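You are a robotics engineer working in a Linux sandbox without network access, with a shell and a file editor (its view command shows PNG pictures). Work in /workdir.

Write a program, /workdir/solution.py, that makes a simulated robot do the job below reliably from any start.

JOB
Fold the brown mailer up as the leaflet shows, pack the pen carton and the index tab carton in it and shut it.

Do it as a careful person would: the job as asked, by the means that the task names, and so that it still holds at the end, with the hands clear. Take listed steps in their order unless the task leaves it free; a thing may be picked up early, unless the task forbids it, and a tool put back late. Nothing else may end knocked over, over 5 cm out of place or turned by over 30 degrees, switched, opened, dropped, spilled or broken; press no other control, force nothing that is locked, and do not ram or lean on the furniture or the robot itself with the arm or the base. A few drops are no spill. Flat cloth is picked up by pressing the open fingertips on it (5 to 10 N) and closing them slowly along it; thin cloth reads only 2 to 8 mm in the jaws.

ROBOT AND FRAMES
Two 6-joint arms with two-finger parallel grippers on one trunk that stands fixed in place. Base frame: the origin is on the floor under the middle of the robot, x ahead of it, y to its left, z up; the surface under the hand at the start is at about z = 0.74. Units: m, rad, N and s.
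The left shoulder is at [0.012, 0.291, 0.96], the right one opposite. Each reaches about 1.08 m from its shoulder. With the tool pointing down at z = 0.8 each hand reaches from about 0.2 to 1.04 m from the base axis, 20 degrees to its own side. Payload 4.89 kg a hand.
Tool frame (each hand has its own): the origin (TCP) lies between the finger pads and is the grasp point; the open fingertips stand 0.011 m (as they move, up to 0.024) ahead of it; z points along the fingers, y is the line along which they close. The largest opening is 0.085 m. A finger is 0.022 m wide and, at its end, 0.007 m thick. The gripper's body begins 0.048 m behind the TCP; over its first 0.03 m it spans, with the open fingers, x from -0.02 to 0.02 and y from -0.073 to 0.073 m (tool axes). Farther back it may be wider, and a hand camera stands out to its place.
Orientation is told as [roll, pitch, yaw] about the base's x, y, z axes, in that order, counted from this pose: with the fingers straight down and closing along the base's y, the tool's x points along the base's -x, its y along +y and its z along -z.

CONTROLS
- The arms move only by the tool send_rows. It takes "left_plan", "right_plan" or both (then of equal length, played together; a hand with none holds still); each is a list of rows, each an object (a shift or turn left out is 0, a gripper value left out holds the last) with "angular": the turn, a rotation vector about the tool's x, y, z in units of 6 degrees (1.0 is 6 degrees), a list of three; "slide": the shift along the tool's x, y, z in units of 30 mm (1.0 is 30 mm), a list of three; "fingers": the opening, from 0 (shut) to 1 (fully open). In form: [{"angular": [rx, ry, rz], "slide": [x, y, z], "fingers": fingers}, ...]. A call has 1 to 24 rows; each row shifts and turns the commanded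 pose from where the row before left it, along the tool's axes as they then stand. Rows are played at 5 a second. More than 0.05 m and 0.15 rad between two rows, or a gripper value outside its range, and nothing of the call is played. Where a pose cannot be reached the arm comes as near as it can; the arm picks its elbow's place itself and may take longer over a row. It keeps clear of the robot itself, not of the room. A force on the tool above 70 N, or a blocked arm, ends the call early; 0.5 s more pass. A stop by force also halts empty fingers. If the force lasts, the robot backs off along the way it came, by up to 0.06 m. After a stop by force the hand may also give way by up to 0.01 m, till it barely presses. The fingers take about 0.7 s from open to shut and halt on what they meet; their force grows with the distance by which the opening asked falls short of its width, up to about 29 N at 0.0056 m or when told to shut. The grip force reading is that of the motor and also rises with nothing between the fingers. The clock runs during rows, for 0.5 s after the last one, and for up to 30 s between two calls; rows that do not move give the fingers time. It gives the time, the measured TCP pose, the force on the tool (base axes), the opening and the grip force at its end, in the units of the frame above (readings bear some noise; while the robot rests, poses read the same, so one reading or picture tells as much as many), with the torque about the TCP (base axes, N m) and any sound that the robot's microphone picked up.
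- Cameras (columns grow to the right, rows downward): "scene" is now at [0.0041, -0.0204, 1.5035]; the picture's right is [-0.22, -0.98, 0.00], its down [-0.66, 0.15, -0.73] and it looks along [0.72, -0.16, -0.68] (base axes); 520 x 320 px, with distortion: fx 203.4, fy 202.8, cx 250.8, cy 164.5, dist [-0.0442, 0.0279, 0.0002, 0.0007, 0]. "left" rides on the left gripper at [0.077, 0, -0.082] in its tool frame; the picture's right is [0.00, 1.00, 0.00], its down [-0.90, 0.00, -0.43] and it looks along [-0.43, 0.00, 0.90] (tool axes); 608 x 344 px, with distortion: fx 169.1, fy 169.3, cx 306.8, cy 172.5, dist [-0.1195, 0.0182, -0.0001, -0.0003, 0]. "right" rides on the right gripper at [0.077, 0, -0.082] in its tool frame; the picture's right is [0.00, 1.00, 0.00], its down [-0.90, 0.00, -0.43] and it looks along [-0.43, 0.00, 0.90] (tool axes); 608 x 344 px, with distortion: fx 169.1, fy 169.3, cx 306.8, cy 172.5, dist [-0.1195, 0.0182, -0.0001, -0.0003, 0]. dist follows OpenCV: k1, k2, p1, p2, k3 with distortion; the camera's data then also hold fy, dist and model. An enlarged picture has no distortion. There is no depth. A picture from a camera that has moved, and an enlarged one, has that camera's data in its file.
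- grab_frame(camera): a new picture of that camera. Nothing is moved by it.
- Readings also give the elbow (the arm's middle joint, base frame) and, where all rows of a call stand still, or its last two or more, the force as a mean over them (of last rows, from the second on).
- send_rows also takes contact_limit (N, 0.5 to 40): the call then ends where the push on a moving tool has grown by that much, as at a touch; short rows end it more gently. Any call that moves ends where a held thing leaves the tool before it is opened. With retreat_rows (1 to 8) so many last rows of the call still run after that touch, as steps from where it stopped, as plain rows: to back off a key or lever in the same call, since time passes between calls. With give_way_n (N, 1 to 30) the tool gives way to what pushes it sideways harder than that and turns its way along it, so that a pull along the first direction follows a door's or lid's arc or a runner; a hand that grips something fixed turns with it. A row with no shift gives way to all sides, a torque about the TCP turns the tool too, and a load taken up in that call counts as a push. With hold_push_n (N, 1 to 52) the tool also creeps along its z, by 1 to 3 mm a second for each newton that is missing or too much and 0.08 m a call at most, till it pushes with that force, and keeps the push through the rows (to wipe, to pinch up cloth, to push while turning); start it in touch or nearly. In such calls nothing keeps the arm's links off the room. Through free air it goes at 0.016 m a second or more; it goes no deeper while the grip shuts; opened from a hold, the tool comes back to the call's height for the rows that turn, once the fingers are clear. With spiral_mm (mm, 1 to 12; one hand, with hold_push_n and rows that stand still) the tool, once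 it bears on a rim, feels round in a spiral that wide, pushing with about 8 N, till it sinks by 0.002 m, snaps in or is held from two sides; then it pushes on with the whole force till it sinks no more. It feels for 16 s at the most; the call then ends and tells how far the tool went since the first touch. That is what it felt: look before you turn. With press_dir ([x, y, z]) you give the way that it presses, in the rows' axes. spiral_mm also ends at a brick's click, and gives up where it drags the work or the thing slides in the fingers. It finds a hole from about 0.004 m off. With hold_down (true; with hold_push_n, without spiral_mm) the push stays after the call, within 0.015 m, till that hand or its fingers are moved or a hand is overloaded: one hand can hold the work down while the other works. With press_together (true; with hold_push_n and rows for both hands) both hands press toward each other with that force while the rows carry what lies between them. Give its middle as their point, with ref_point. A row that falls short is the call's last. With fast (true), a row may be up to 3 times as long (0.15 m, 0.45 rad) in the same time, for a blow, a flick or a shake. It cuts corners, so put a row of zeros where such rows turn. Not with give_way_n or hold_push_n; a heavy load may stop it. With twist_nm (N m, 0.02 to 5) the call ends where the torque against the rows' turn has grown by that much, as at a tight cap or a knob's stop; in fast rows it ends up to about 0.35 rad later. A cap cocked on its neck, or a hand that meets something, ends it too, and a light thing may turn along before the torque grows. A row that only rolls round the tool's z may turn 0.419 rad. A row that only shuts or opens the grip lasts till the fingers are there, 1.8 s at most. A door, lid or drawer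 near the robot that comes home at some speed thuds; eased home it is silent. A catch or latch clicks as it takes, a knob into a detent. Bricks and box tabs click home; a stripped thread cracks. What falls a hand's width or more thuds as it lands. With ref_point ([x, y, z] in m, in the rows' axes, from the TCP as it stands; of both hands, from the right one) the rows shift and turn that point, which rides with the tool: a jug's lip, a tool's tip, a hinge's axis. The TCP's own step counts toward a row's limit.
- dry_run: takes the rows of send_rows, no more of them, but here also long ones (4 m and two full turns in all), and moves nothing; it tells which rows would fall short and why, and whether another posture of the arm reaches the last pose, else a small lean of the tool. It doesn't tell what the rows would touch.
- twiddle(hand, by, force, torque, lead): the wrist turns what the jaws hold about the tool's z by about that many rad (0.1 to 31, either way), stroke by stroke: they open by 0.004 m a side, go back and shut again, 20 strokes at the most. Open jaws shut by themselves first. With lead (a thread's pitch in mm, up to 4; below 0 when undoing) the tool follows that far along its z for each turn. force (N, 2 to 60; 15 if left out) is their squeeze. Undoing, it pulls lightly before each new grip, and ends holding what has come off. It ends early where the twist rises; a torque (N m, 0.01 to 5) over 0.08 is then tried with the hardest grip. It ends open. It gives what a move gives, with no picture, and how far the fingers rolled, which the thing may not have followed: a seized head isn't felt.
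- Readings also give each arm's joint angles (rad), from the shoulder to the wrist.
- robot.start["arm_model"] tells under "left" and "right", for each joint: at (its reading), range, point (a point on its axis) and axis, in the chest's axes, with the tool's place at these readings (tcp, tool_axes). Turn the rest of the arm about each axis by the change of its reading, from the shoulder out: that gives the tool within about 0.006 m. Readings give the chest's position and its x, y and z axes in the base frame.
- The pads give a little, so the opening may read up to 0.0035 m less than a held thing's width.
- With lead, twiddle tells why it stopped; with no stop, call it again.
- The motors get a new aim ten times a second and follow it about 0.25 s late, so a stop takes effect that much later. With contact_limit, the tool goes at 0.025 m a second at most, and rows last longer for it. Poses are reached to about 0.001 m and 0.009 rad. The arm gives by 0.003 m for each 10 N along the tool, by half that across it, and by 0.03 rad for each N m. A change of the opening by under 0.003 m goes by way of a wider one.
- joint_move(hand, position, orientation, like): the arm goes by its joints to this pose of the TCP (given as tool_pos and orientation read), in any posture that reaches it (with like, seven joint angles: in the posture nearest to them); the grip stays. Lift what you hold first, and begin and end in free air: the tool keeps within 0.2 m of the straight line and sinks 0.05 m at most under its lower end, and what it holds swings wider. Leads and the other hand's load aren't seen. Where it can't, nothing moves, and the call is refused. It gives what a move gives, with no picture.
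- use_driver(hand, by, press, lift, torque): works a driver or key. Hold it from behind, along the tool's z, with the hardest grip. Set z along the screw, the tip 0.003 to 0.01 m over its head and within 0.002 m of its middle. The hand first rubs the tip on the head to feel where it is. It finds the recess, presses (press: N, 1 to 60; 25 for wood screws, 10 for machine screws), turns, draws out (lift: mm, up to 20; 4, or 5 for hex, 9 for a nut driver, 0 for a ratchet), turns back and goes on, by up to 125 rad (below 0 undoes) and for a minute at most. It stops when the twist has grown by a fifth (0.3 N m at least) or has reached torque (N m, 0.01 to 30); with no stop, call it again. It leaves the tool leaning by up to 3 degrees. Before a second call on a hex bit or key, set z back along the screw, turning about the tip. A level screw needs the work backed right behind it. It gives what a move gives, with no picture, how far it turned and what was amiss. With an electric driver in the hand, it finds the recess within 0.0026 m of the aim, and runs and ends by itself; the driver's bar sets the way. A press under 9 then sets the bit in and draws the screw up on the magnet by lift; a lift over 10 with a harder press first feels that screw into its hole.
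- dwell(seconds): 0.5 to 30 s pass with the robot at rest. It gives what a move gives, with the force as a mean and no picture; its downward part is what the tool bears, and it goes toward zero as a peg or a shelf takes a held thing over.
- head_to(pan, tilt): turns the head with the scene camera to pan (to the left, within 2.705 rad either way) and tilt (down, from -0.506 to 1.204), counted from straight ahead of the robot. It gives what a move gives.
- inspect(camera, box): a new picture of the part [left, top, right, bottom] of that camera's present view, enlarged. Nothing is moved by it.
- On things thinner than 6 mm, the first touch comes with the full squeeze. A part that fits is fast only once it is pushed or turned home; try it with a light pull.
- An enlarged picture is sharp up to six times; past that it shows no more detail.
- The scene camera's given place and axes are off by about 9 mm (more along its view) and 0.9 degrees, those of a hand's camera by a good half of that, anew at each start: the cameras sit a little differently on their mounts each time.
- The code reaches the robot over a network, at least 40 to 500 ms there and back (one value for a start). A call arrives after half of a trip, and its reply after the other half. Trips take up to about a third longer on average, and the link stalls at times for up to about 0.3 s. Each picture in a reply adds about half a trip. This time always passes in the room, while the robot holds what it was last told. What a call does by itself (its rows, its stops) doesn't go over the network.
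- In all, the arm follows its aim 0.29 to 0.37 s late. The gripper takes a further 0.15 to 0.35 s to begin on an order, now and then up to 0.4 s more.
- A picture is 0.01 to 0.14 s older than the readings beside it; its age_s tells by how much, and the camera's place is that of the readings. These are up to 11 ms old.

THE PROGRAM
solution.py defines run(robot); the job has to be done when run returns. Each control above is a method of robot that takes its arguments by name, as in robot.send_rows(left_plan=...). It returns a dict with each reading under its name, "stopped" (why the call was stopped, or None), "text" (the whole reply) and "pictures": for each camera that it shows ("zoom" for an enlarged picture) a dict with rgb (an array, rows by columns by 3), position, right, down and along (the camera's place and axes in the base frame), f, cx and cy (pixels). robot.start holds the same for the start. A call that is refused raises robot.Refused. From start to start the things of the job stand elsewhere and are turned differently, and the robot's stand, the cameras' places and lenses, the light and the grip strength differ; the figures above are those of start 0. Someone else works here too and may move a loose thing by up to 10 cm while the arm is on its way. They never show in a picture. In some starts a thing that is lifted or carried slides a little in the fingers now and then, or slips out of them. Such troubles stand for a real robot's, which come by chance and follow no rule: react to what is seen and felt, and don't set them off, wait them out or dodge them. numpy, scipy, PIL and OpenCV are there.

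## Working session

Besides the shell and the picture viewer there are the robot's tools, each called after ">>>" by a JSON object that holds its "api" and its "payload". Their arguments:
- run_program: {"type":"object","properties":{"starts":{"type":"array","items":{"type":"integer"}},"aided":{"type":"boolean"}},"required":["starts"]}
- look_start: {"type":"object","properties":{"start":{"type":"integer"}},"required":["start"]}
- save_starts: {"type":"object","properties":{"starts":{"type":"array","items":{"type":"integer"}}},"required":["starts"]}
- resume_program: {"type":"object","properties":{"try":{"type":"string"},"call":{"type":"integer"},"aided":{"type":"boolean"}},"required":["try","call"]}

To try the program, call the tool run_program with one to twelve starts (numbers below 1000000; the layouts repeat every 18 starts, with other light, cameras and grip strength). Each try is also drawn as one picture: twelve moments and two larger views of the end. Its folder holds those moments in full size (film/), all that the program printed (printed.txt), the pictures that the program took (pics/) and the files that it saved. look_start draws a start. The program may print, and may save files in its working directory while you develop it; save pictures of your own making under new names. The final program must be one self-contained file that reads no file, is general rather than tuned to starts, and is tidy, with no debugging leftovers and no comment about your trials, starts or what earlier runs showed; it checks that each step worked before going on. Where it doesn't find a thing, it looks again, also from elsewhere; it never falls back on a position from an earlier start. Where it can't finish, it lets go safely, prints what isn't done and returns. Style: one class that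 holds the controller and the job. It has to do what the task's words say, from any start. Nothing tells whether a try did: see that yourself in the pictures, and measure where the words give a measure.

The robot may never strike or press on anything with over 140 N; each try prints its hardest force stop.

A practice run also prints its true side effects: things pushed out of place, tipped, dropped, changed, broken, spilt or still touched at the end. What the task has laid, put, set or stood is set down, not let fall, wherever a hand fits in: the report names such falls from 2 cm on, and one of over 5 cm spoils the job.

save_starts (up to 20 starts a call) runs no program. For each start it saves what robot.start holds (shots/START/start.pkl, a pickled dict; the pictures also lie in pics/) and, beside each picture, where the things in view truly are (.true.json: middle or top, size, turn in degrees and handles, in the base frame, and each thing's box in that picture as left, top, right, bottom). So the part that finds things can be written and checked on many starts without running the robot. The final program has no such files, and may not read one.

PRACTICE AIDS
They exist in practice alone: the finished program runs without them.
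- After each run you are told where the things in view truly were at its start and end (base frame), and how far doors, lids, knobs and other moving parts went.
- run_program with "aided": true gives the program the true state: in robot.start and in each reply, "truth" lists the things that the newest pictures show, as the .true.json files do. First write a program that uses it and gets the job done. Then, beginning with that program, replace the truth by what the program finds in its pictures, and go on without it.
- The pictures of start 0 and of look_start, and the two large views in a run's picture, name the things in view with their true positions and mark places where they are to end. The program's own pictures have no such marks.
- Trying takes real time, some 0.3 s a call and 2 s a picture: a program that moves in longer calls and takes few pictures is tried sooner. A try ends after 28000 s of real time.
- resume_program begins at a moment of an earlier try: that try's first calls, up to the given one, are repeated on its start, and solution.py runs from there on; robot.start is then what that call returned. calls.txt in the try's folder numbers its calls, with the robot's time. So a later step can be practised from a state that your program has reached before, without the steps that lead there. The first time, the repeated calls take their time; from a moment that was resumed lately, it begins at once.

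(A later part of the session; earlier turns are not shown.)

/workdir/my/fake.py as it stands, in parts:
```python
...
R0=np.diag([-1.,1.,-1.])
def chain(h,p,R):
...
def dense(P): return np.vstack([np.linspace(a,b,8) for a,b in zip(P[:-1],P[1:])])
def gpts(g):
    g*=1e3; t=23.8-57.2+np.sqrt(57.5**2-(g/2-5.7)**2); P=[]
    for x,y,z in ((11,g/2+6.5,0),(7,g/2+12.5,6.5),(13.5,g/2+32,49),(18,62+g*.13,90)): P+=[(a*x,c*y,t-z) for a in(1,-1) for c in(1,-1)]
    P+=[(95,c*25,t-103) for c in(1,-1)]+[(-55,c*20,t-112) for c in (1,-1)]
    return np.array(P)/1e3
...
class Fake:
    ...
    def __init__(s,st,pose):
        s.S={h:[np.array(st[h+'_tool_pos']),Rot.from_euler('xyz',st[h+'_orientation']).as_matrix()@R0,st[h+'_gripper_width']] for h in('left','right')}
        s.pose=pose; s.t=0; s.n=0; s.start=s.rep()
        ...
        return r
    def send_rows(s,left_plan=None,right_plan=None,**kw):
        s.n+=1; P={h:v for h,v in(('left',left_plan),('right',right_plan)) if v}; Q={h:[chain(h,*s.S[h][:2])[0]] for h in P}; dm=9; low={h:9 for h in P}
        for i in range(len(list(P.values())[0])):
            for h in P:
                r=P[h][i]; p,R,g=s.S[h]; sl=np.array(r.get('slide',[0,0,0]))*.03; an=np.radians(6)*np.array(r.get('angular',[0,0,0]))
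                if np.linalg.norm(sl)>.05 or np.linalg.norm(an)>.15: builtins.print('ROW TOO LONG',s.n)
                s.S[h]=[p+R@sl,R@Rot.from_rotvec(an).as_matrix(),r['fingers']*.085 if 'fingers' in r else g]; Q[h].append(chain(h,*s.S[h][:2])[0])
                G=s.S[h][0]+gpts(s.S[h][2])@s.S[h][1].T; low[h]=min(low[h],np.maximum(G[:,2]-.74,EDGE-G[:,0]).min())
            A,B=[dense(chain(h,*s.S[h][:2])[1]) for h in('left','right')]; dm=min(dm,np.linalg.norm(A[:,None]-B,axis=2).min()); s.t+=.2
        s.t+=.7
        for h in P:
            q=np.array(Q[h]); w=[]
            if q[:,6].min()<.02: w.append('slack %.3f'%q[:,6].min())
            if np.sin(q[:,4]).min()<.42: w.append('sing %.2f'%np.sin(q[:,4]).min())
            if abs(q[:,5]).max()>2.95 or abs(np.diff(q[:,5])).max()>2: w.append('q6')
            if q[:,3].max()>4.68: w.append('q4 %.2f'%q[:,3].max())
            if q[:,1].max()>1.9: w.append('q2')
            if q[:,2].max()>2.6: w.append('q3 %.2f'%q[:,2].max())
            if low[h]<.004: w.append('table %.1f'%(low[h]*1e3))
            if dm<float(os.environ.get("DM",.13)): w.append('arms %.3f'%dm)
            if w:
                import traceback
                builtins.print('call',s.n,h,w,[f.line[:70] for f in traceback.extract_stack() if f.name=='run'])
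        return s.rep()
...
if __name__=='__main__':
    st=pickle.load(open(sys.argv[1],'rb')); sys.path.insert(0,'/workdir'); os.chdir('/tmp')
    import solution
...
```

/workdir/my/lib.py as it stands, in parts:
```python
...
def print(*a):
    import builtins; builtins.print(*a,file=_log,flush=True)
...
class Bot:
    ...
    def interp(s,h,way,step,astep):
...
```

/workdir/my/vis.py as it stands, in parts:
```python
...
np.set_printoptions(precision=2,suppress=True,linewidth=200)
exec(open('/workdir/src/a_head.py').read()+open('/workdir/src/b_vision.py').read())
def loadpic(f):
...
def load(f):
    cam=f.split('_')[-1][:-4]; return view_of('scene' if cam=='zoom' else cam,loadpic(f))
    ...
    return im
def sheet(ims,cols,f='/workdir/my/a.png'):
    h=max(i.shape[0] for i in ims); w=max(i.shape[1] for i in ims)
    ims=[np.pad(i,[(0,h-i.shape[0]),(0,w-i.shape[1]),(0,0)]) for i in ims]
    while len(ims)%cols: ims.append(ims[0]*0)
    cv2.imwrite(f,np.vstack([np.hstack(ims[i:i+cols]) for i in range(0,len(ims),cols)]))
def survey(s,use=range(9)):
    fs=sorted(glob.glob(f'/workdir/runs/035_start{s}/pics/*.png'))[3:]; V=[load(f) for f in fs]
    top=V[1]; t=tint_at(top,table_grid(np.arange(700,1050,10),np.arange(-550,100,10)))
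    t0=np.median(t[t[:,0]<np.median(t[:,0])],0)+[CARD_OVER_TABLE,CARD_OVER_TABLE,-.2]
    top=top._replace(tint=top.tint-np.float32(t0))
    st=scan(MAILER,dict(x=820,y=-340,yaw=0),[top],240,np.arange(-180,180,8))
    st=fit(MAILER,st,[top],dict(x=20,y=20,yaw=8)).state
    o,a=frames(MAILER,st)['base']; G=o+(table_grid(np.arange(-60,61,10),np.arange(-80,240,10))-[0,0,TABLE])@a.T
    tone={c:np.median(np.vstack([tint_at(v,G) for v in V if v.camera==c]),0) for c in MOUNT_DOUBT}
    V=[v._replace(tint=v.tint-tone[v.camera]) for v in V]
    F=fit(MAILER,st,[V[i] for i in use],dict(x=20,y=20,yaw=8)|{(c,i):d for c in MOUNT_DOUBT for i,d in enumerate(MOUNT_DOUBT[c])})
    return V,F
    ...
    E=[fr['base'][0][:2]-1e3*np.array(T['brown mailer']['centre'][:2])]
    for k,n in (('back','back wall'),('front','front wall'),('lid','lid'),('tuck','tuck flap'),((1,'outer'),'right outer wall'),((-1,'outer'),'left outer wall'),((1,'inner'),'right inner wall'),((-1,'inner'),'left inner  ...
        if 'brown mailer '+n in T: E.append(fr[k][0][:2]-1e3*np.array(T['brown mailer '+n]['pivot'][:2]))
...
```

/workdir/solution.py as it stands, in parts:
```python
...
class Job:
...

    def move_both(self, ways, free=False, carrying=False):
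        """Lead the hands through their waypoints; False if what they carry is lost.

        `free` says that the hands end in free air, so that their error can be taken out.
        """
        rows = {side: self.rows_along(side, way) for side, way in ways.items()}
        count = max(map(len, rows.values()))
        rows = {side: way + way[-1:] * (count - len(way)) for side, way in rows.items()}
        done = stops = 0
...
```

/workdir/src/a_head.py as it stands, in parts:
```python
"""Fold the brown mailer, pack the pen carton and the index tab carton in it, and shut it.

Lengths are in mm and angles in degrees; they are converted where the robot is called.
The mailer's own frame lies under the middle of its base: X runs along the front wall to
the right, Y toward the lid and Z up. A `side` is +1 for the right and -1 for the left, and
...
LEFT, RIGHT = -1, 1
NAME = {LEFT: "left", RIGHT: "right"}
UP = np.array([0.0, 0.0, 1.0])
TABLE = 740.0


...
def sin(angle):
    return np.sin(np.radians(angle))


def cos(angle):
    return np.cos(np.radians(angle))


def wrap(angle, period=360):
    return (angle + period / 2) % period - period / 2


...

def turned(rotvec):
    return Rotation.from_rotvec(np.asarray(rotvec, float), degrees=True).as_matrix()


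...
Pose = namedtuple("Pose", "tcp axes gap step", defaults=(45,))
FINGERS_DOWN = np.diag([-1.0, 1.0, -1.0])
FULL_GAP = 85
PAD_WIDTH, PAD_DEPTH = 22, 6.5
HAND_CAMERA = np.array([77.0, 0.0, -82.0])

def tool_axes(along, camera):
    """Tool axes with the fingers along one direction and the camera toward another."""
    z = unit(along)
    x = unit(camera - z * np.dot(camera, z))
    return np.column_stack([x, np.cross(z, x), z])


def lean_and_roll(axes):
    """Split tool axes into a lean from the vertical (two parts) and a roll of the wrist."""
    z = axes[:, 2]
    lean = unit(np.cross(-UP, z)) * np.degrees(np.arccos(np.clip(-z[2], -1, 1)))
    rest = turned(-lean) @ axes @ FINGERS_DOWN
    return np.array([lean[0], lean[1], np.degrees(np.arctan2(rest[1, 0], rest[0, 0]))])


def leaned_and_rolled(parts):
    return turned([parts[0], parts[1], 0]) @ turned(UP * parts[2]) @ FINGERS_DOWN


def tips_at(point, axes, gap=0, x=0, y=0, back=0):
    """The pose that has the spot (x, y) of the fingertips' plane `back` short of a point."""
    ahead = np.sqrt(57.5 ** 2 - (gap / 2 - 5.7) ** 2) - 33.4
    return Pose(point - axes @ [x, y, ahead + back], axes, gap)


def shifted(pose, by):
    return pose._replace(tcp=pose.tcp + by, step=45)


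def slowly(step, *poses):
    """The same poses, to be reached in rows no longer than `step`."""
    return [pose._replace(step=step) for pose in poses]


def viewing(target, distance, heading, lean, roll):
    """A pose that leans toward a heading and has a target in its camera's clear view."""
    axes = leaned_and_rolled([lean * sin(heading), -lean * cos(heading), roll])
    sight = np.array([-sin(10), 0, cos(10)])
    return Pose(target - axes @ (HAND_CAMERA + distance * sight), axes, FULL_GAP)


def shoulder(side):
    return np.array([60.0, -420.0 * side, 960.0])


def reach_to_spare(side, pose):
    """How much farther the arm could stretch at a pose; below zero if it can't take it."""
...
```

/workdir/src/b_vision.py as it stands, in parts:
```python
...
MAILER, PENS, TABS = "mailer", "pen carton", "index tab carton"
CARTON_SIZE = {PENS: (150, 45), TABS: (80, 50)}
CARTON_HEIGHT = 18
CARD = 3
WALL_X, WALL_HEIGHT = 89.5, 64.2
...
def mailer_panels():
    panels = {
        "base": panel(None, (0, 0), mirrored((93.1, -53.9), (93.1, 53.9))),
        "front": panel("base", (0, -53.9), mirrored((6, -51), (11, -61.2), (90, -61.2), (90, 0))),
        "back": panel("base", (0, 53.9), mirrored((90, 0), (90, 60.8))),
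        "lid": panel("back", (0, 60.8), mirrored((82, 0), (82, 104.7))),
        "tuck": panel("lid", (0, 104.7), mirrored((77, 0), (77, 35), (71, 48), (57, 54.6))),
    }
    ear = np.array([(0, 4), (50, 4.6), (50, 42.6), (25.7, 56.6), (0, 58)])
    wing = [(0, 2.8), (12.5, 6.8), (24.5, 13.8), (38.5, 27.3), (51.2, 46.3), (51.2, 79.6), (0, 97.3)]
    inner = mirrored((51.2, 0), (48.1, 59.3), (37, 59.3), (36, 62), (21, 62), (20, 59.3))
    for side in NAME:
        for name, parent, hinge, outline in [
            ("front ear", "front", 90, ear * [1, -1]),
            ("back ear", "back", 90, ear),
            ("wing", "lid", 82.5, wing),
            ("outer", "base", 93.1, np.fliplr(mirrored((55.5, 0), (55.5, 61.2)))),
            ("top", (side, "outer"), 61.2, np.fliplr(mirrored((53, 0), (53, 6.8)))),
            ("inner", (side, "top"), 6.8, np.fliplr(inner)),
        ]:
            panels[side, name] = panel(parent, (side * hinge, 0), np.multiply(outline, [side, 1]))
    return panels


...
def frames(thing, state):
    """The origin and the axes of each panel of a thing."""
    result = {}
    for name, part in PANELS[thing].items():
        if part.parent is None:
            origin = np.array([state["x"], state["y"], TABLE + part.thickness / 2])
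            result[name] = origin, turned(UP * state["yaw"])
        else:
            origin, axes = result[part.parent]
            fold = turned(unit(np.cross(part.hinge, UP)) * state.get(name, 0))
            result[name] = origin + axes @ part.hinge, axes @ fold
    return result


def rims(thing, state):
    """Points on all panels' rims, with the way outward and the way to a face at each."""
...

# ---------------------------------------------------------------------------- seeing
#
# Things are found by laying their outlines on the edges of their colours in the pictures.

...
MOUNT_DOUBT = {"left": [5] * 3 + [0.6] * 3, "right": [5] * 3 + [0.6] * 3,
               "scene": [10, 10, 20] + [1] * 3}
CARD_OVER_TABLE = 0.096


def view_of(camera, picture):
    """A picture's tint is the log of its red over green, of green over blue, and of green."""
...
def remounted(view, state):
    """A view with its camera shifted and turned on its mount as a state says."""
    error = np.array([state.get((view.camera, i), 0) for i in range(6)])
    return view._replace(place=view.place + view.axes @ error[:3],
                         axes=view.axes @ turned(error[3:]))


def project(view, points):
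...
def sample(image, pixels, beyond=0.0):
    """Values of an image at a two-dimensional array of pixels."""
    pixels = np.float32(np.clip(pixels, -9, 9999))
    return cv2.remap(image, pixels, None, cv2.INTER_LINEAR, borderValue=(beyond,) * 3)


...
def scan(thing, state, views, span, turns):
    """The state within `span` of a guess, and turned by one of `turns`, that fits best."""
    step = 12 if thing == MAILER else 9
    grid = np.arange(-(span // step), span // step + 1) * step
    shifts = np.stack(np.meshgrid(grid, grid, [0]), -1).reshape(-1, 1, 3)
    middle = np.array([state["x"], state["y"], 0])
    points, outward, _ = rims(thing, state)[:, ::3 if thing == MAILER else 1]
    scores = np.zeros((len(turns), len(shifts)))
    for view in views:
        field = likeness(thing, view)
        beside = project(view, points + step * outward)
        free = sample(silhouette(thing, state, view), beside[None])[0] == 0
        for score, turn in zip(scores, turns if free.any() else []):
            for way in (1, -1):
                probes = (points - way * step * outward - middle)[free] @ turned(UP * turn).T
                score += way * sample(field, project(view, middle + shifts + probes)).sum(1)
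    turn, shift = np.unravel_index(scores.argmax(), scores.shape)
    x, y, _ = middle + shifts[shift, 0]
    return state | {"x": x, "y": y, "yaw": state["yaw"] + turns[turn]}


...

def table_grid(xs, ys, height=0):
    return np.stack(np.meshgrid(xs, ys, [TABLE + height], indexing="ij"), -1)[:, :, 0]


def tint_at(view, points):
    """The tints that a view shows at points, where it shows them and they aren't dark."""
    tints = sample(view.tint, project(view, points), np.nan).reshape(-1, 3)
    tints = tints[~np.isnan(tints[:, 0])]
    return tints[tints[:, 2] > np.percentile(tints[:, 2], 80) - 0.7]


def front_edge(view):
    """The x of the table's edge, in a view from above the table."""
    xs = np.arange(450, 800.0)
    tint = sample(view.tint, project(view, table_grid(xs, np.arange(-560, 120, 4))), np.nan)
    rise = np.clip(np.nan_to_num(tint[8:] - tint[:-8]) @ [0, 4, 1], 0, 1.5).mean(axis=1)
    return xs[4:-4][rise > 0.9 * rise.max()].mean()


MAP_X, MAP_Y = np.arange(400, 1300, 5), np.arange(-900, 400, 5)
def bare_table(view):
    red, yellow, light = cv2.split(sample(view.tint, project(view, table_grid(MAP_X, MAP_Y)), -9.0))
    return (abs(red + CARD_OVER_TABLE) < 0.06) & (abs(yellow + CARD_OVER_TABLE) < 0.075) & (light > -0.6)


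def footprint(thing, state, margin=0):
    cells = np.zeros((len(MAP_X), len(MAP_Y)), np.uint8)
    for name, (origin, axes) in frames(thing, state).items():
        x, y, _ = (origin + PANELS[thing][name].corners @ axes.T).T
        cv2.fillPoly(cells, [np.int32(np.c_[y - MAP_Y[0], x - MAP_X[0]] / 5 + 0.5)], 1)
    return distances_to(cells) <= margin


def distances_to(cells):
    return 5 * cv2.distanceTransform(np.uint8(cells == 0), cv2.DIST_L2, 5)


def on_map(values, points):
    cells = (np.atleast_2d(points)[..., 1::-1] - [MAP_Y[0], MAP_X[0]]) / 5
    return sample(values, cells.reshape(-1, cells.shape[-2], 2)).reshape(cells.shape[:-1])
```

```bash
cd /workdir; cat > src/c_motion.py <<'E'
# ---------------------------------------------------------------------------- the job

class Setback(Exception):
    """A step of the job has failed."""


class MailerJob:
    """The controller of both arms, and the steps of the job."""

    def __init__(self, robot):
        self.robot = robot
        self.reply = robot.start
        self.aim = {side: self.measured(side) for side in NAME}
        self.clicks = 0
        self.overview = view_of("scene", robot.start["pictures"]["scene"])
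        self.card_tint = dict.fromkeys(MOUNT_DOUBT, 0)
        self.mounts = {}
        self.state = {}
        self.edge = None
        self.clutter = None

    # ------------------------------------------------------------------------ moving

    def measured(self, side):
        name = NAME[side]
        axes = Rotation.from_euler("xyz", self.reply[name + "_orientation"]).as_matrix()
        return Pose(1000 * np.array(self.reply[name + "_tool_pos"]), axes @ FINGERS_DOWN,
                    1000 * self.reply[name + "_gripper_width"])

    def force(self, side):
        return np.linalg.norm(self.reply[NAME[side] + "_force"])

    def rebase(self, side):
        """Count further steps from where the hand really is."""
        self.aim[side] = self.measured(side)._replace(gap=self.aim[side].gap)

    def rows_along(self, side, waypoints):
        rows, here = [], self.aim[side]
        for goal in waypoints:
            first, last = lean_and_roll(here.axes), lean_and_roll(goal.axes)
            way = [leaned_and_rolled(parts) for parts in np.linspace(first, last, 9)]
            turn = 8 * max(map(angle_between, way, way[1:]))
            count = int(max(np.linalg.norm(goal.tcp - here.tcp) / goal.step, turn / 8.2)) + 1
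            rows += [Pose(here.tcp + share * (goal.tcp - here.tcp),
                          leaned_and_rolled(first + share * (last - first)), goal.gap)
                     for share in np.arange(1, count + 1) / count]
            here = goal
        return rows

    def send(self, rows, **limit):
        plans = {}
        for side, poses in rows.items():
            plan = plans[NAME[side] + "_plan"] = []
            for pose in poses:
                last = self.aim[side]
                turn = Rotation.from_matrix(last.axes.T @ pose.axes).as_rotvec(degrees=True)
                plan.append({"slide": (last.axes.T @ (pose.tcp - last.tcp) / 30).round(6).tolist(),
                             "angular": (turn / 6).round(6).tolist(),
                             "fingers": float(np.clip(pose.gap / FULL_GAP, 0, 1))})
                self.aim[side] = pose
        self.reply = self.robot.send_rows(**plans, **limit)
        for line in self.reply["text"].splitlines():
            if line.startswith("heard"):
                self.clicks += line.count("click")

    def move_both(self, ways, wary=False, **limit):
        """Lead the hands through their waypoints.

        A wary move ends at any stop, as at a touch or a lost load, and returns False.
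        Others go on after a stop that only says that a flap has sprung out of the jaws.
        """
        stops = 0
        while ways:
            rows = {side: self.rows_along(side, way) for side, way in ways.items()}
            count = max(map(len, rows.values()))
            rows = {side: way + way[-1:] * (count - len(way)) for side, way in rows.items()}
            done = min(count, MOST_ROWS)
            self.send({side: way[:done] for side, way in rows.items()}, **limit)
            stop = self.reply["stopped"]
            if stop:
                # A stop relaxes both arms, so a hand that holds something down presses anew.
                for side in NAME:
                    rows.setdefault(side, [self.aim[side]] * count)
                    self.rebase(side)
                if wary:
                    return False
                stops += 1
                self.check("left the tool" in stop and stops < 5, stop)
                row = re.search(r"row (\d+)", stop)
                done = max(int(row.group(1)) - 2, 0) if row else done - 1
            for side in rows:
                short = np.linalg.norm(self.measured(side).tcp - self.aim[side].tcp)
                if short > 8 + 0.8 * self.force(side):
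                    self.rebase(side)
                    raise Setback(f"the {NAME[side]} arm fell {short:.0f} mm short")
            ways = {side: way[done:] for side, way in rows.items() if done < count}
        return True

    def move(self, side, *waypoints, **how):
        return self.move_both({side: waypoints}, **how)

    def grip(self, side, gap):
        """Open or shut the jaws; returns the gap that they reach."""
        self.move(side, self.aim[side]._replace(gap=gap))
        return self.measured(side).gap

    def drawn_back(self, side, distance):
        return shifted(self.aim[side], -distance * self.aim[side].axes[:, 2])

    def over(self, side, pose, height):
        """Waypoints to a pose that cross the table with the TCP at a height, or higher."""
        ends = [self.aim[side], pose]
        return [shifted(end, UP * max(0, TABLE + height - end.tcp[2])) for end in ends] + [pose]

    def wait(self, seconds):
        self.reply = self.robot.dwell(seconds=seconds)

    def check(self, condition, otherwise):
        if not condition:
            raise Setback(otherwise)

    # ------------------------------------------------------------------------ looking

    def views(self, middle, radius):
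        """Pictures from both hands, and from the head an enlarged one round a point."""
        half = radius * self.overview.focal / np.linalg.norm(middle - self.overview.place)
        half[1] *= 0.62
        size = np.array(self.overview.tint.shape[1::-1])
        centre = np.clip(project(self.overview, middle), half, size - half)
        box = [int(value) for value in (*(centre - half), *(centre + half))]
        pictures = {name: self.robot.grab_frame(camera=name)["pictures"][name]
                    for name in NAME.values()}
        pictures["scene"] = self.robot.inspect(camera="scene", box=box)["pictures"]["zoom"]
        return [self.corrected(view_of(*item)) for item in pictures.items()]

    def corrected(self, view):
        tint = view.tint - np.float32(self.card_tint[view.camera])
        return remounted(view, self.mounts)._replace(tint=tint)

    def look_round(self, sides):
        """Views of the work area, from one outlook of the hands after another."""
        for outlook in OUTLOOKS:
            self.move_both({side: self.over(side, outlook[side], 260) for side in sides})
            yield self.views(WORK_AREA, 520)

    def survey(self):
        """Find the flat mailer, calibrate the cameras on it, and map the table."""
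        for _ in range(3):
            self.card_tint, self.mounts = dict.fromkeys(MOUNT_DOUBT, 0), {}
            views = sum(self.look_round(NAME), [])
            if self.calibrate(views):
                break
        else:
            raise Setback("the flat mailer isn't to be seen")
        views = [self.corrected(view) for view in views]
        self.edge = np.median([front_edge(view) for view in views if view.camera == "right"])
        bare = np.sum([bare_table(view) for view in views], axis=0) >= 2
        bare[MAP_X < self.edge + 10] = True
        for carton in CARTON_SIZE:
            self.state[carton] = ANYWHERE
            if not self.recognise(carton, views[:3], span=400):
                self.search(carton)
        for thing, state in self.state.items():
            bare |= footprint(thing, state, 25)
        self.clutter = cv2.morphologyEx(np.uint8(~bare), cv2.MORPH_OPEN, np.ones((3, 3))) > 0

    def calibrate(self, views):
        above = next(view for view in views if view.camera == "right")
        tints = tint_at(above, WORK_AREA + grid(np.arange(-120, 240, 10), np.arange(-210, 440, 10)))
        table = np.median(tints[tints[:, 0] < np.median(tints[:, 0])], axis=0)
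        above = above._replace(tint=above.tint - np.float32(table + CARD_OVER_TABLE))
        state = scan(MAILER, ANYWHERE, [above], 330, np.arange(-180, 180, 8))
        state = fit(MAILER, state, [above], PLACE_DOUBT).state
        origin, axes = frames(MAILER, state)["base"]
        card = origin + grid(np.arange(-60, 61, 10), np.arange(-80, 240, 10)) @ axes.T
        doubt = dict(PLACE_DOUBT)
        for camera, errors in MOUNT_DOUBT.items():
            tints = [tint_at(view, card) for view in views if view.camera == camera]
            self.card_tint[camera] = np.median(np.vstack(tints), axis=0)
            doubt |= {(camera, i): error for i, error in enumerate(errors)}
        result = fit(MAILER, state, [self.corrected(view) for view in views], doubt)
        self.mounts = dict(result.state)
        self.state[MAILER] = {name: self.mounts.pop(name) for name in PLACE_DOUBT}
        return len(result.matched) > 0.5 * len(result.expected)

    def recognise(self, thing, views, folds=None, span=130):
        """Update a thing's place, and those of its folds that are in doubt, if views show it."""
        guess, doubt = self.state[thing], PLACE_DOUBT | (folds or {})
        best = fit(thing, guess, views, doubt)
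        if span and len(best.matched) < 0.7 * len(best.expected):
            turns = np.arange(-48, 49, 8) if thing == MAILER else np.arange(-90, 90, 15)
            other = fit(thing, scan(thing, guess, views, span, turns), views, doubt)
            if len(other.matched) > 1.1 * len(best.matched):
                best = other
        seen = len(best.matched) >= max(15, 0.3 * len(best.expected))
        if seen:
            self.state[thing] = best.state
        return seen

    def look(self, thing, folds=None, span=130):
        views = self.views(self.middle(thing) + 50 * UP, 380 if thing == MAILER else 240)
        return self.recognise(thing, views, folds, span)

    def search(self, thing, folds=None):
        found = any(self.recognise(thing, views, folds, 400) for views in self.look_round([RIGHT]))
        self.check(found, f"the {thing} isn't to be seen")

    def locate(self, thing, folds=None):
        """Look for a thing that no hand holds; returns how far from its last place it is."""
        before = self.middle(thing)
        if not self.look(thing, folds):
            self.search(thing, folds)
        return np.linalg.norm(self.middle(thing) - before)

    def middle(self, thing):
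        return frames(thing, self.state[thing])["base"][0]

E
cat > src/d_job.py <<'E'
    # ------------------------------------------------------------------------ making room

    def room(self, *things):
        """The distance of each cell of the map from the clutter and from these things."""
        taken = [footprint(thing, self.state[thing]) for thing in things]
        return distances_to(np.any([self.clutter, *taken], axis=0))

    def station(self, inset, yaw):
        return {"x": self.edge + inset, "y": STATION_Y, "yaw": yaw}

    def packing_place(self):
        return {"x": max(PACKING_X, self.edge + 60), "y": STATION_Y, "yaw": -90}

    def next_shove(self, state):
        """The states through which to bring the flat mailer nearer to the table's edge.

        Also gives the fingertip's poses if that is a push on its rim, which turns it.
        """
        goal = self.station(22, -97)
        turn = wrap(goal["yaw"] - state["yaw"])
        if abs(turn) > 12:
            room = self.room(PENS, TABS)
            pushes = [turning_push(state, contact, np.clip(turn, -60, 60)) for contact in PUSH_SPOTS]
            hub = np.array([self.edge + 170, STATION_Y - 50, TABLE])

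            def trouble(push):
                states, fingers = push
                tips = np.array([pose.tcp for pose in fingers])
                return max(0, 15 - min(reach_to_spare(RIGHT, pose) for pose in fingers),
                           self.edge + 15 - tips[:, 0].min(), 45 - on_map(room, tips).min(),
                           self.edge + 80 - min(balance_point(state)[0] for state in states),
                           10 - on_map(room, rims(MAILER, states[-1])[0]).min())

            best = min(pushes, key=lambda push: (
                50 * trouble(push) + np.linalg.norm(balance_point(push[0][-1]) - hub)))
            shift = hub - balance_point(state)
            if not trouble(best) or np.linalg.norm(shift) < 30:
                return best
        else:
            shift = np.array([goal["x"] - state["x"], goal["y"] - state["y"], 0])
            if abs(shift[0]) < 13 and abs(shift[1]) < 25:
                return [], None
        shift = shift * min(1, 120 / np.linalg.norm(shift))
        return [moved(state, share * shift) for share in np.linspace(0, 1, 5)], None

    def clear_the_way(self):
        """Put the cartons aside where the mailer will pass over their places."""
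        way = [self.state[MAILER]]
        for _ in range(8):
            way += self.next_shove(way[-1])[0]
        way += [self.station(30, yaw) for yaw in (-110, -97, -84)]
        swept = distances_to(np.any([footprint(MAILER, state) for state in way], axis=0)) < 20
        for carton in sorted(CARTON_SIZE, key=lambda carton: self.state[carton]["y"]):
            for _ in range(4):
                if not np.any(swept & footprint(carton, self.state[carton])):
                    break
                self.pick(carton, across=False)
                self.park(carton, self.free_spot(carton, swept, range(-90, 90, 30)))
            else:
                raise Setback(f"the {carton} is still in the way")

    def free_spot(self, carton, taken, turns):
        """The nearest place for a carton that is clear of taken cells and handy to reach."""
        state = self.state[carton]
        other = TABS if carton == PENS else PENS
        taken = taken | footprint(other, self.state[other], 20) | (MAP_X < self.edge + 15)[:, None]
        tall = self.clutter | footprint(MAILER, self.packing_place() | TRAY)
        spots = table_grid(MAP_X[::2], MAP_Y[::2]).reshape(-1, 3)
        spots = spots[np.linalg.norm((spots - shoulder(RIGHT))[:, :2], axis=1) < HANDY_REACH]
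        cramped = np.maximum(0, 115 - on_map(distances_to(tall), spots))
        choices = []
        for turn in turns:
            rim = rims(carton, {"x": 0, "y": 0, "yaw": state["yaw"] + turn})[0]
            near = np.maximum(0, 15 - on_map(distances_to(taken), spots[:, None] + rim)).sum(axis=1)
            cost = np.linalg.norm(spots - self.middle(carton), axis=1) + 10 * (cramped + near)
            choices.append((cost.min() + abs(turn) / 3, *spots[cost.argmin(), :2], turn))
        _, x, y, turn = min(choices)
        return {"x": x, "y": y, "yaw": state["yaw"] + turn}

    def bring_to_edge(self):
        """Slide the flat mailer till its front wall overhangs, where a hand can pinch it."""
        for _ in range(20):
            self.locate(MAILER)
            states, fingers = self.next_shove(self.state[MAILER])
            if not states:
                return
            if fingers:
                self.move(RIGHT, *self.over(RIGHT, shifted(fingers[0], 12 * UP), 85),
                          *slowly(6, *fingers[:2]), *slowly(14, *fingers[2:]),
                          shifted(fingers[-1], 60 * UP))
                self.state[MAILER] = states[-1]
            else:
                self.drag(MAILER, balance_point(states[0]) + CARD * UP, states[-1])
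        raise Setback("the mailer won't slide to the table's edge")

    def drag(self, thing, spot, goal):
        """Draw a thing toward a goal with a fingertip pressed on a spot; it slips a little."""
        shift = np.array([goal["x"], goal["y"], 0]) - self.middle(thing) * [1, 1, 0]
        heading = heading_of(spot - shoulder(RIGHT))
        for lean in (0, 12, 24, 36):
            start = tips_at(spot, leaning(heading, lean, heading), x=PAD_WIDTH / 2 * (lean > 0))
            if reach_to_spare(RIGHT, shifted(start, 50 * UP)) > 15:
                break
        end = shifted(start, 1.2 * shift - 2.5 * UP)
        self.move(RIGHT, *self.over(RIGHT, shifted(start, 10 * UP), 85),
                  *slowly(5, shifted(start, -2.5 * UP)), *slowly(12, end), shifted(end, 60 * UP))
        self.state[thing] = moved(self.state[thing], 0.9 * shift)

    # ------------------------------------------------------------------------ the cartons

    def grasp_of(self, carton, across):
        """The best grasp of a carton's width, or `across` its length, and its leeway."""
        state, room = self.state[carton], self.room(*[MAILER] * ("back" in self.state[MAILER]))
        gap = min(FULL_GAP, CARTON_SIZE[carton][not across] + 18)
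        choices = []
        for roll in wrap(state["yaw"] + 90 * across + np.array([0, 180])):
            pose = tips_at(np.array([state["x"], state["y"], TABLE + GRASP_HEIGHT]),
                           leaning(0, 0, roll), gap)
            body = pose.tcp + np.array([[0, 50, 0], [0, -50, 0], [75, 0, 0]]) @ pose.axes.T
            leeway = min(on_map(room, body).min() - 30, 155 - abs(roll), 25 - abs(roll - 25) / 20,
                         reach_to_spare(RIGHT, shifted(pose, 80 * UP)) - 10)
            choices.append((pose, leeway))
        return max(choices, key=lambda choice: choice[1])

    def pick(self, carton, across):
        """Take a carton from the table in the right hand, without lifting it yet."""
        for _ in range(10):
            grasp, leeway = self.grasp_of(carton, across)
            if leeway < 0:
                self.locate(carton)
                goal = self.free_spot(carton, footprint(MAILER, self.state[MAILER]), [0])
                self.drag(carton, self.middle(carton) + UP * CARTON_HEIGHT / 2, goal)
                self.locate(carton)
                continue
            self.move(RIGHT, *self.over(RIGHT, shifted(grasp, 45 * UP), 90))
            if self.locate(carton) > 12:
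                continue
            grasp, _ = self.grasp_of(carton, across)
            self.move(RIGHT, shifted(grasp, 18 * UP))
            if self.move(RIGHT, *slowly(5, grasp), wary=True, contact_limit=8):
                if abs(self.grip(RIGHT, 0) - CARTON_SIZE[carton][not across]) < 5:
                    return
                self.grip(RIGHT, grasp.gap)
            self.move(RIGHT, shifted(grasp, 45 * UP))
            self.locate(carton)
        raise Setback(f"the {carton} can't be picked up")

    def park(self, carton, goal):
        held = self.aim[RIGHT]
        roll = lean_and_roll(held.axes)[2] + goal["yaw"] - self.state[carton]["yaw"]
        down = Pose(np.array([goal["x"], goal["y"], held.tcp[2] + 0.5]),
                    leaning(0, 0, 25 + wrap(roll - 25, 180)), 0)
        way = self.over(RIGHT, shifted(down, 10 * UP), held.tcp[2] - TABLE + 30)
        if self.move(RIGHT, *slowly(30, *way), wary=True):
            self.move(RIGHT, *slowly(4, down), wary=True, contact_limit=5)
            self.state[carton] = goal
        self.grip(RIGHT, CARTON_SIZE[carton][1] + 18)
        self.move(RIGHT, self.drawn_back(RIGHT, 70))
        self.locate(carton)

    def pack(self, carton):
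        """Lay the pen carton along the back wall, or the index tab carton in front of it."""
        across = carton == TABS
        if across:
            down = self.tips((0, -21, CARD + GRASP_HEIGHT), -UP, FRONT, CARTON_SIZE[TABS][0])
        else:
            # Only when leaning forward does the gripper fit between the front wall and the lid.
            down = self.tips((0, 16, 21), (0, sin(14), -cos(14)), (1, 0, 0), CARTON_SIZE[PENS][1])
        down = down._replace(gap=0)
        above = shifted(down, -80 * down.axes[:, 2])
        beside = shifted(above, self.direction(-240, 0, 0))
        self.move(RIGHT, *self.over(RIGHT, beside._replace(gap=FULL_GAP, axes=self.aim[RIGHT].axes), 120))
        self.locate(carton)
        self.pick(carton, across)
        lifted = self.drawn_back(RIGHT, 80)
        carried = self.move(RIGHT, *slowly(30, lifted, beside, above), wary=True)
        self.check(carried, f"the {carton} was lost")
        self.look(MAILER, LID_DOUBT)
        self.move(RIGHT, *slowly(10, down), wary=True, contact_limit=6)
        self.grip(RIGHT, CARTON_SIZE[carton][not across] + 5)
        self.move(RIGHT, *slowly(15, self.drawn_back(RIGHT, 90)))
        if carton == PENS:
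            self.look(MAILER, LID_DOUBT)
            self.push_pens_back()
        x, y, _ = self.spot(0, -21 if across else 29, 0)
        self.state[carton] = {"x": x, "y": y, "z": CARD, "yaw": self.state[MAILER]["yaw"]}
        self.look(MAILER, LID_DOUBT)
        self.look(carton)

    def push_pens_back(self):
        def finger(y, z):
            return self.tips((0, y, z), -UP, FRONT, x=-PAD_WIDTH / 2)

        self.move(RIGHT, finger(-20, 90), *slowly(25, finger(-20, 9)),
                  *slowly(5, finger(7, 9), finger(-3, 9)), finger(-20, 100)._replace(gap=0))

    # ------------------------------------------------------------------------ poses at the mailer

    def direction(self, *local):
        return turned(UP * self.state[MAILER]["yaw"]) @ local

    def spot(self, *local):
        return self.middle(MAILER) - UP * CARD / 2 + self.direction(*local)

    def tips(self, point, along, camera, gap=0, **which):
        """A pose given in the mailer's frame: see `tips_at` and `tool_axes`."""
        axes = tool_axes(self.direction(*along), self.direction(*camera))
        return tips_at(self.spot(*point), axes, gap, **which)

    def tips_on(self, name, point, along, camera, gap=0, folds=None, **which):
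        """A pose given in a panel's frame, as it would lie with some other folds."""
        origin, axes = frames(MAILER, self.state[MAILER] | (folds or {}))[name]
        return tips_at(origin + axes @ point, axes @ tool_axes(along, camera), gap, **which)

    def from_side(self, side, x, y, z, tilt=45, lean=0, gap=0, **which):
        """A pose of a hand that tilts in from its side and leans back from the front."""
        along = (-side * sin(tilt) * cos(lean), sin(lean), -cos(tilt) * cos(lean))
        return self.tips((side * x, y, z), along, FRONT, gap, **which)

    def carry(self, side, goal):
        """Slide the mailer over the table with the hand that holds it."""
        held, start = self.aim[side], self.spot(0, 0, 0)
        shift = np.array([goal["x"], goal["y"], TABLE]) - start
        turn = wrap(goal["yaw"] - self.state[MAILER]["yaw"])
        count = int(max(abs(turn) / 6, np.linalg.norm(shift) / 20)) + 1
        way = []
        for share in np.arange(1, count + 1) / count:
            swing = turned(UP * turn * share)
            way.append(Pose(start + share * shift + swing @ (held.tcp - start), swing @ held.axes, 0))
        self.move(side, *way)
        self.state[MAILER] |= goal

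    # ------------------------------------------------------------------------ front and back wall

    def pinch(self, fold=0, gap=0, back=0):
        """The pose of the left hand that has the front wall, at a fold, between its jaws."""
        return self.tips_on("front", (-40, -26, 0), (sin(36), cos(36), 0), (1, 0, 0), gap,
                            {"front": fold}, back=back)

    def take_front_wall(self):
        for _ in range(3):
            self.move(LEFT, self.pinch(gap=36, back=60))
            if self.locate(MAILER, LID_DOUBT if "back" in self.state[MAILER] else None) > 15:
                continue
            self.move(LEFT, *slowly(20, self.pinch(gap=36, back=1)))
            self.move(LEFT, self.pinch(gap=36))
            if 1.5 < self.grip(LEFT, 0) < 5:
                self.move(LEFT, self.pinch())
                return
            self.grip(LEFT, 36)
        raise Setback("the front wall can't be pinched")

    def raise_back_wall(self):
        """Tip the flat mailer up, slip a finger under its far end, and fold that end over."""
        def finger(x, y, z, tilt=56, lean=0):
            along = (-sin(tilt), -cos(tilt) * sin(lean), -cos(tilt) * cos(lean))
            return self.tips((x, y, z), along, (-1, 0, 0), x=PAD_WIDTH / 2)

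        def behind(fold, style):
            x, out, off, tilt, lean = (np.interp(style, *table) for table in [
                ([70, 110], [60, 40]), ([70, 110], [184, 50]), ([0, 60, 70], [11, 10, 8]),
                ([50, 80, 110], [56, 30, 20]), ([50, 80, 110, 135], [0, 30, 15, 0])])
            return finger(x, 54 + out * cos(fold) + off * sin(fold),
                          1.5 + out * sin(fold) - off * cos(fold), tilt, lean)

        def holder(y, z):
            return self.tips((-20, y, z), (0, sin(58), -cos(58)), FRONT, FULL_GAP, x=PAD_WIDTH / 2)

        ready = self.pinch(gap=36, back=60)
        self.move_both({LEFT: [shifted(ready, [-30, 50, 200])],
                        RIGHT: self.over(RIGHT, finger(160, 238, 130), 100)})
        self.take_front_wall()
        self.carry(LEFT, self.station(30, -106))
        self.look(MAILER)
        self.move_both({LEFT: [shifted(self.pinch(-8), 14 * UP)],
                        RIGHT: [finger(110, 238, 110), finger(100, 238, 23)]})
        self.move(RIGHT, *slowly(20, finger(60, 238, 22)))
        self.move(LEFT, *[shifted(self.pinch(-fold), (2 * fold - 2) * UP) for fold in (6, 4, 2)])
        self.grip(LEFT, 36)
        self.move(LEFT, self.pinch(gap=36, back=55))
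        self.state[MAILER] |= {"back": 6, "lid": 2}
        self.look(MAILER, {"back": 4, "lid": 4}, span=0)
        self.move(LEFT, shifted(self.aim[LEFT], 60 * UP), holder(-60, 50), holder(-20, 10),
                  *slowly(4, holder(-20, -5)))
        self.check(self.force(LEFT) > 6, "the left hand doesn't bear on the base")
        self.move(RIGHT, *slowly(25, *[behind(fold, fold) for fold in np.linspace(12, 144, 25)]))
        self.wait(8)
        self.move(RIGHT, *slowly(25, *[behind(fold, 110) for fold in (120, 105, 95)]))
        let_go, pressing = self.aim[RIGHT], self.aim[LEFT]
        self.move(RIGHT, shifted(let_go, self.direction(0, 45, 5)),
                  shifted(let_go, self.direction(140, 60, 40)))
        self.move_both({LEFT: [shifted(pressing, 20 * UP),
                               shifted(pressing, self.direction(-40, -130, 40))],
                        RIGHT: [self.from_side(RIGHT, 190, 90, 70)]})
        self.state[MAILER] |= {"back": 80, "lid": 0}
        self.locate(MAILER, {"back": 12, "lid": 5})
        self.check(65 < self.state[MAILER]["back"] < 100, "the back wall doesn't stand")

    def raise_front_wall(self):
        """Crease the front wall, and keep holding it upright."""
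        self.take_front_wall()
        way = [self.pinch(fold) for fold in range(10, 121, 5)]
        way = [pose for pose in way if reach_to_spare(LEFT, pose) > 10]
        self.move(LEFT, *way)
        self.wait(4)
        self.move(LEFT, *way[:15:-1], self.pinch(87))
        self.state[MAILER]["front"] = 87
        self.check(self.measured(LEFT).gap > 1.5, "the front wall has slipped from the jaws")
        self.look(MAILER, LID_DOUBT | {"front": 3}, span=0)

    # ------------------------------------------------------------------------ the side walls

    def fold_ear(self, side, wall):
        lean, way = self.state[MAILER][wall], 1 if wall == "back" else -1

        def finger(fold, radius=30, off=0):
            off += 1.5 + 4.6 * sin(fold) + 11 * abs(cos(fold))
            inward = radius * sin(fold) - off * cos(fold)
            return self.from_side(side, 90 + radius * cos(fold) + off * sin(fold),
                                  way * (53.9 + 17 * cos(lean) - inward * sin(lean)),
                                  1.5 + 17 * sin(lean) + inward * cos(lean),
                                  lean=min(6, fold / 15) * (wall == "back"))

        self.move(side, finger(0, 75, 8), finger(0, 36, 8),
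                  *[finger(fold) for fold in np.linspace(0, 157, 12)])
        self.wait(2)
        self.move(side, *[finger(fold) for fold in (135, 115, 95, 75)],
                  self.from_side(side, 170, way * 15, 30))
        self.state[MAILER][side, wall + " ear"] = 83

    def roll_side_wall(self, side):
        """Raise the side flap and roll it over the ears, with its two halves between the jaws."""
        def inner_pad(x, z, tilt, y=0, lean=0):
            return self.from_side(side, x, y, z, tilt, lean, 44, y_tip=side * 22)

        def rising(fold):
            return inner_pad(93 + 112 * cos(fold) + 9 * sin(fold),
                             1.5 + 112 * sin(fold) - 9 * cos(fold),
                             np.interp(fold, [20, 90], [54, 35]), np.interp(fold, [30, 70], [-25, 0]))

        def tipping(fold):
            radius = np.interp(fold, [0, 90], [48, 31])
            return inner_pad(91 - radius * sin(fold) + 8 * cos(fold),
                             64 + radius * cos(fold) + 1.5 * sin(fold),
                             np.interp(fold, [0, 90], [35, 25]))

        self.move(side, inner_pad(240, 50, 45, -25), inner_pad(242, -14, 54, -25))
        self.move(side, *slowly(20, inner_pad(212, -14, 54, -25)),
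                  *[rising(fold) for fold in range(0, 91, 10)])
        self.move(side, *slowly(10, *[tipping(fold) for fold in range(15, 91, 15)]))
        self.move(side, *slowly(7, inner_pad(58, 55, 20), inner_pad(57, 45, 15), inner_pad(56, 35, 8),
                                inner_pad(56, 26, 4), inner_pad(67.5, 28, 0, 28, 40)))

    def clamp(self, side, z, gap):
        """The pose of a hand astride a side wall."""
        return self.from_side(side, WALL_X, 28, z, 0, 40, gap)

    def press_side_wall_home(self, side):
        """Squeeze the double wall and bear on its top till both its tabs click into the base."""
        self.clicks = 0
        self.move(side, *[self.clamp(side, 22, 9)] * 5)
        self.move(side, *slowly(2, self.clamp(side, 15, 9)))
        self.grip(side, 0)
        for z in range(-1, -40, -4):
            self.move(side, *slowly(2, self.clamp(side, z, 0)))
            if self.clicks >= 2 or self.force(side) > 55:
                break
        top = self.measured(side).tcp[2] - self.aim[side].tcp[2]
        self.move(side, *slowly(6, shifted(self.aim[side], (top + 0.5) * UP)))
        return self.clicks >= 2

    def fold_side(self, side):
        for wall in ("back", "front"):
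            self.fold_ear(side, wall)
        self.look(MAILER, LID_DOUBT, span=0)
        self.roll_side_wall(side)
        self.check(self.press_side_wall_home(side), f"the {NAME[side]} wall hasn't clicked home")
        self.state[MAILER] |= locked_side(side)

    def let_go(self, side):
        """Open a hand that holds a wall and take it to where it watches from its side."""
        self.grip(side, 34)
        self.move(side, self.drawn_back(side, 80), self.from_side(side, 200, 0, 130))

    def fold_sides(self):
        """Each side is turned to the table's edge, so that a finger gets under its flap."""
        self.fold_side(RIGHT)
        self.let_go(LEFT)
        self.carry(RIGHT, self.station(30, -72))
        self.look(MAILER, LID_DOUBT | {"front": 3})
        self.fold_side(LEFT)
        self.let_go(LEFT)
        self.carry(RIGHT, self.packing_place())
        self.let_go(RIGHT)
        self.locate(MAILER, LID_DOUBT)

    def pack_cartons(self):
        self.move_both({LEFT: [ASIDE], RIGHT: [self.tips((0, -30, 110), -UP, FRONT, FULL_GAP)]})
        self.pack(PENS)
        self.pack(TABS)

    # ------------------------------------------------------------------------ the lid

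    def at_wing(self, side, out, ahead, gap=0, up=55):
        """A pose with the front pad `ahead` of the lid, and `out` beyond a wing's hinge."""
        return self.tips_on("lid", (side * (82.5 + out), up, ahead - gap / 2),
                            (-side * sin(50), -cos(50), 0), (0, 1, 0), gap, x=PAD_WIDTH / 2)

    def crease_wing(self, side):
        """Sweep a wing forward and squeeze it flat on the lid; the hand then holds the lid."""
        self.move(side, self.at_wing(side, 75, -30), self.at_wing(side, 34, -30),
                  *slowly(15, *[self.at_wing(side, *sweep(fold, 34)) for fold in range(0, 106, 15)]))
        self.move(side, self.at_wing(side, 32, 20), *[self.at_wing(side, 34, 29, 44)] * 3)
        self.move(side, *slowly(8, self.at_wing(side, -20, 29, 44)))
        for out, ahead, gap in (-28, 22, 30), (-34, 12, 14), (-36, 1.5, 0):
            self.move(side, *slowly(4, self.at_wing(side, out, ahead, gap)) * 3)
        self.check(5 < self.measured(side).gap < 11, f"the {NAME[side]} wing isn't folded")
        self.state[MAILER][side, "wing"] = 172

    def release_wing(self, side):
        self.move(side, *slowly(3, self.at_wing(side, -30, 38, 56)) * 2)
        self.move(side, *slowly(15, self.at_wing(side, 30, 38, 56)), self.at_wing(side, 60, 38, 56))
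        self.state[MAILER][side, "wing"] = 98

    def square_wing(self, side):
        """Set a wing upright on the lid, so that it passes between the wall and the cartons."""
        def astride(back, gap):
            return self.tips_on("lid", (side * 82.8, 58, 38), (0, -sin(35), -cos(35)), (0, 1, 0),
                                gap, back=back)

        self.move(side, shifted(astride(70, 44), self.direction(side * 70, 0, 0)), astride(50, 44),
                  *slowly(15, astride(0, 44)))
        self.grip(side, 5)
        self.grip(side, 44)
        self.move(side, astride(70, 44))
        self.state[MAILER][side, "wing"] = 91

    def crease_tuck(self):
        def finger(out, ahead, x=45):
            return self.tips_on("lid", (-x, 104.7 + out, ahead), (sin(40), -cos(40), 0),
                                (1, 0, 0), x=-PAD_WIDTH / 2)

        self.move(LEFT, self.at_wing(LEFT, 60, -10, up=110), finger(50, -30, 140), finger(30, -30),
                  *slowly(15, *[finger(*sweep(fold, 36)) for fold in range(0, 136, 15)]))
        self.wait(2)
        self.move(LEFT, *[finger(*sweep(fold, 36)) for fold in (110, 80, 50)], finger(70, 20),
                  finger(70, 60, 160))
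        self.state[MAILER]["tuck"] = 70

    def hold_down(self):
        def on_wall(z):
            return self.tips((-89, -10, WALL_HEIGHT + z), (sin(15), 0, -cos(15)), (-1, 0, 0), 50,
                             x=-PAD_WIDTH / 2)

        self.move(LEFT, shifted(on_wall(50), self.direction(-40, -60, 0)), on_wall(8),
                  *slowly(4, on_wall(-5.5)))
        self.check(self.force(LEFT) > 7, "the left hand doesn't bear on the wall")

    def fold_lid(self):
        watching = self.from_side(RIGHT, 200, 0, 130)
        self.move(RIGHT, *self.over(RIGHT, watching, 130))
        self.move(LEFT, self.from_side(LEFT, 200, 0, 130))
        self.locate(MAILER, LID_DOUBT)
        self.move(LEFT, shifted(self.clamp(LEFT, 90, 34), self.direction(0, -45, 0)),
                  *slowly(20, self.clamp(LEFT, 36, 34)))
        self.check(7 < self.grip(LEFT, 0) < 12, "the left wall isn't in the jaws")
        self.crease_wing(RIGHT)
        self.let_go(LEFT)
        self.look(MAILER, LID_DOUBT, span=0)
        self.crease_wing(LEFT)
        self.release_wing(LEFT)
        self.crease_tuck()
        self.square_wing(LEFT)
        self.look(MAILER, LID_DOUBT | {"tuck": 15}, span=0)
        self.hold_down()
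        self.release_wing(RIGHT)
        self.look(MAILER, LID_DOUBT | {"tuck": 5}, span=0)
        self.square_wing(RIGHT)

    def shut_lid(self):
        """Lead the lid down with its corner between the jaws, which bends the tuck flap in."""
        gap, lean, tilt = 38, 10, 42
        along = np.array([-sin(tilt), sin(lean) * cos(tilt), -cos(lean) * cos(tilt)])
        closing = np.array([0, cos(lean), sin(lean)])

        def on_lid(slope, out, off=0):
            wall = np.interp(slope, [84, 150], [self.state[MAILER]["back"], 88])
            point = np.array([0, 53.9 + 60.8 * cos(wall) + out * cos(slope) + (1.5 + off) * sin(slope),
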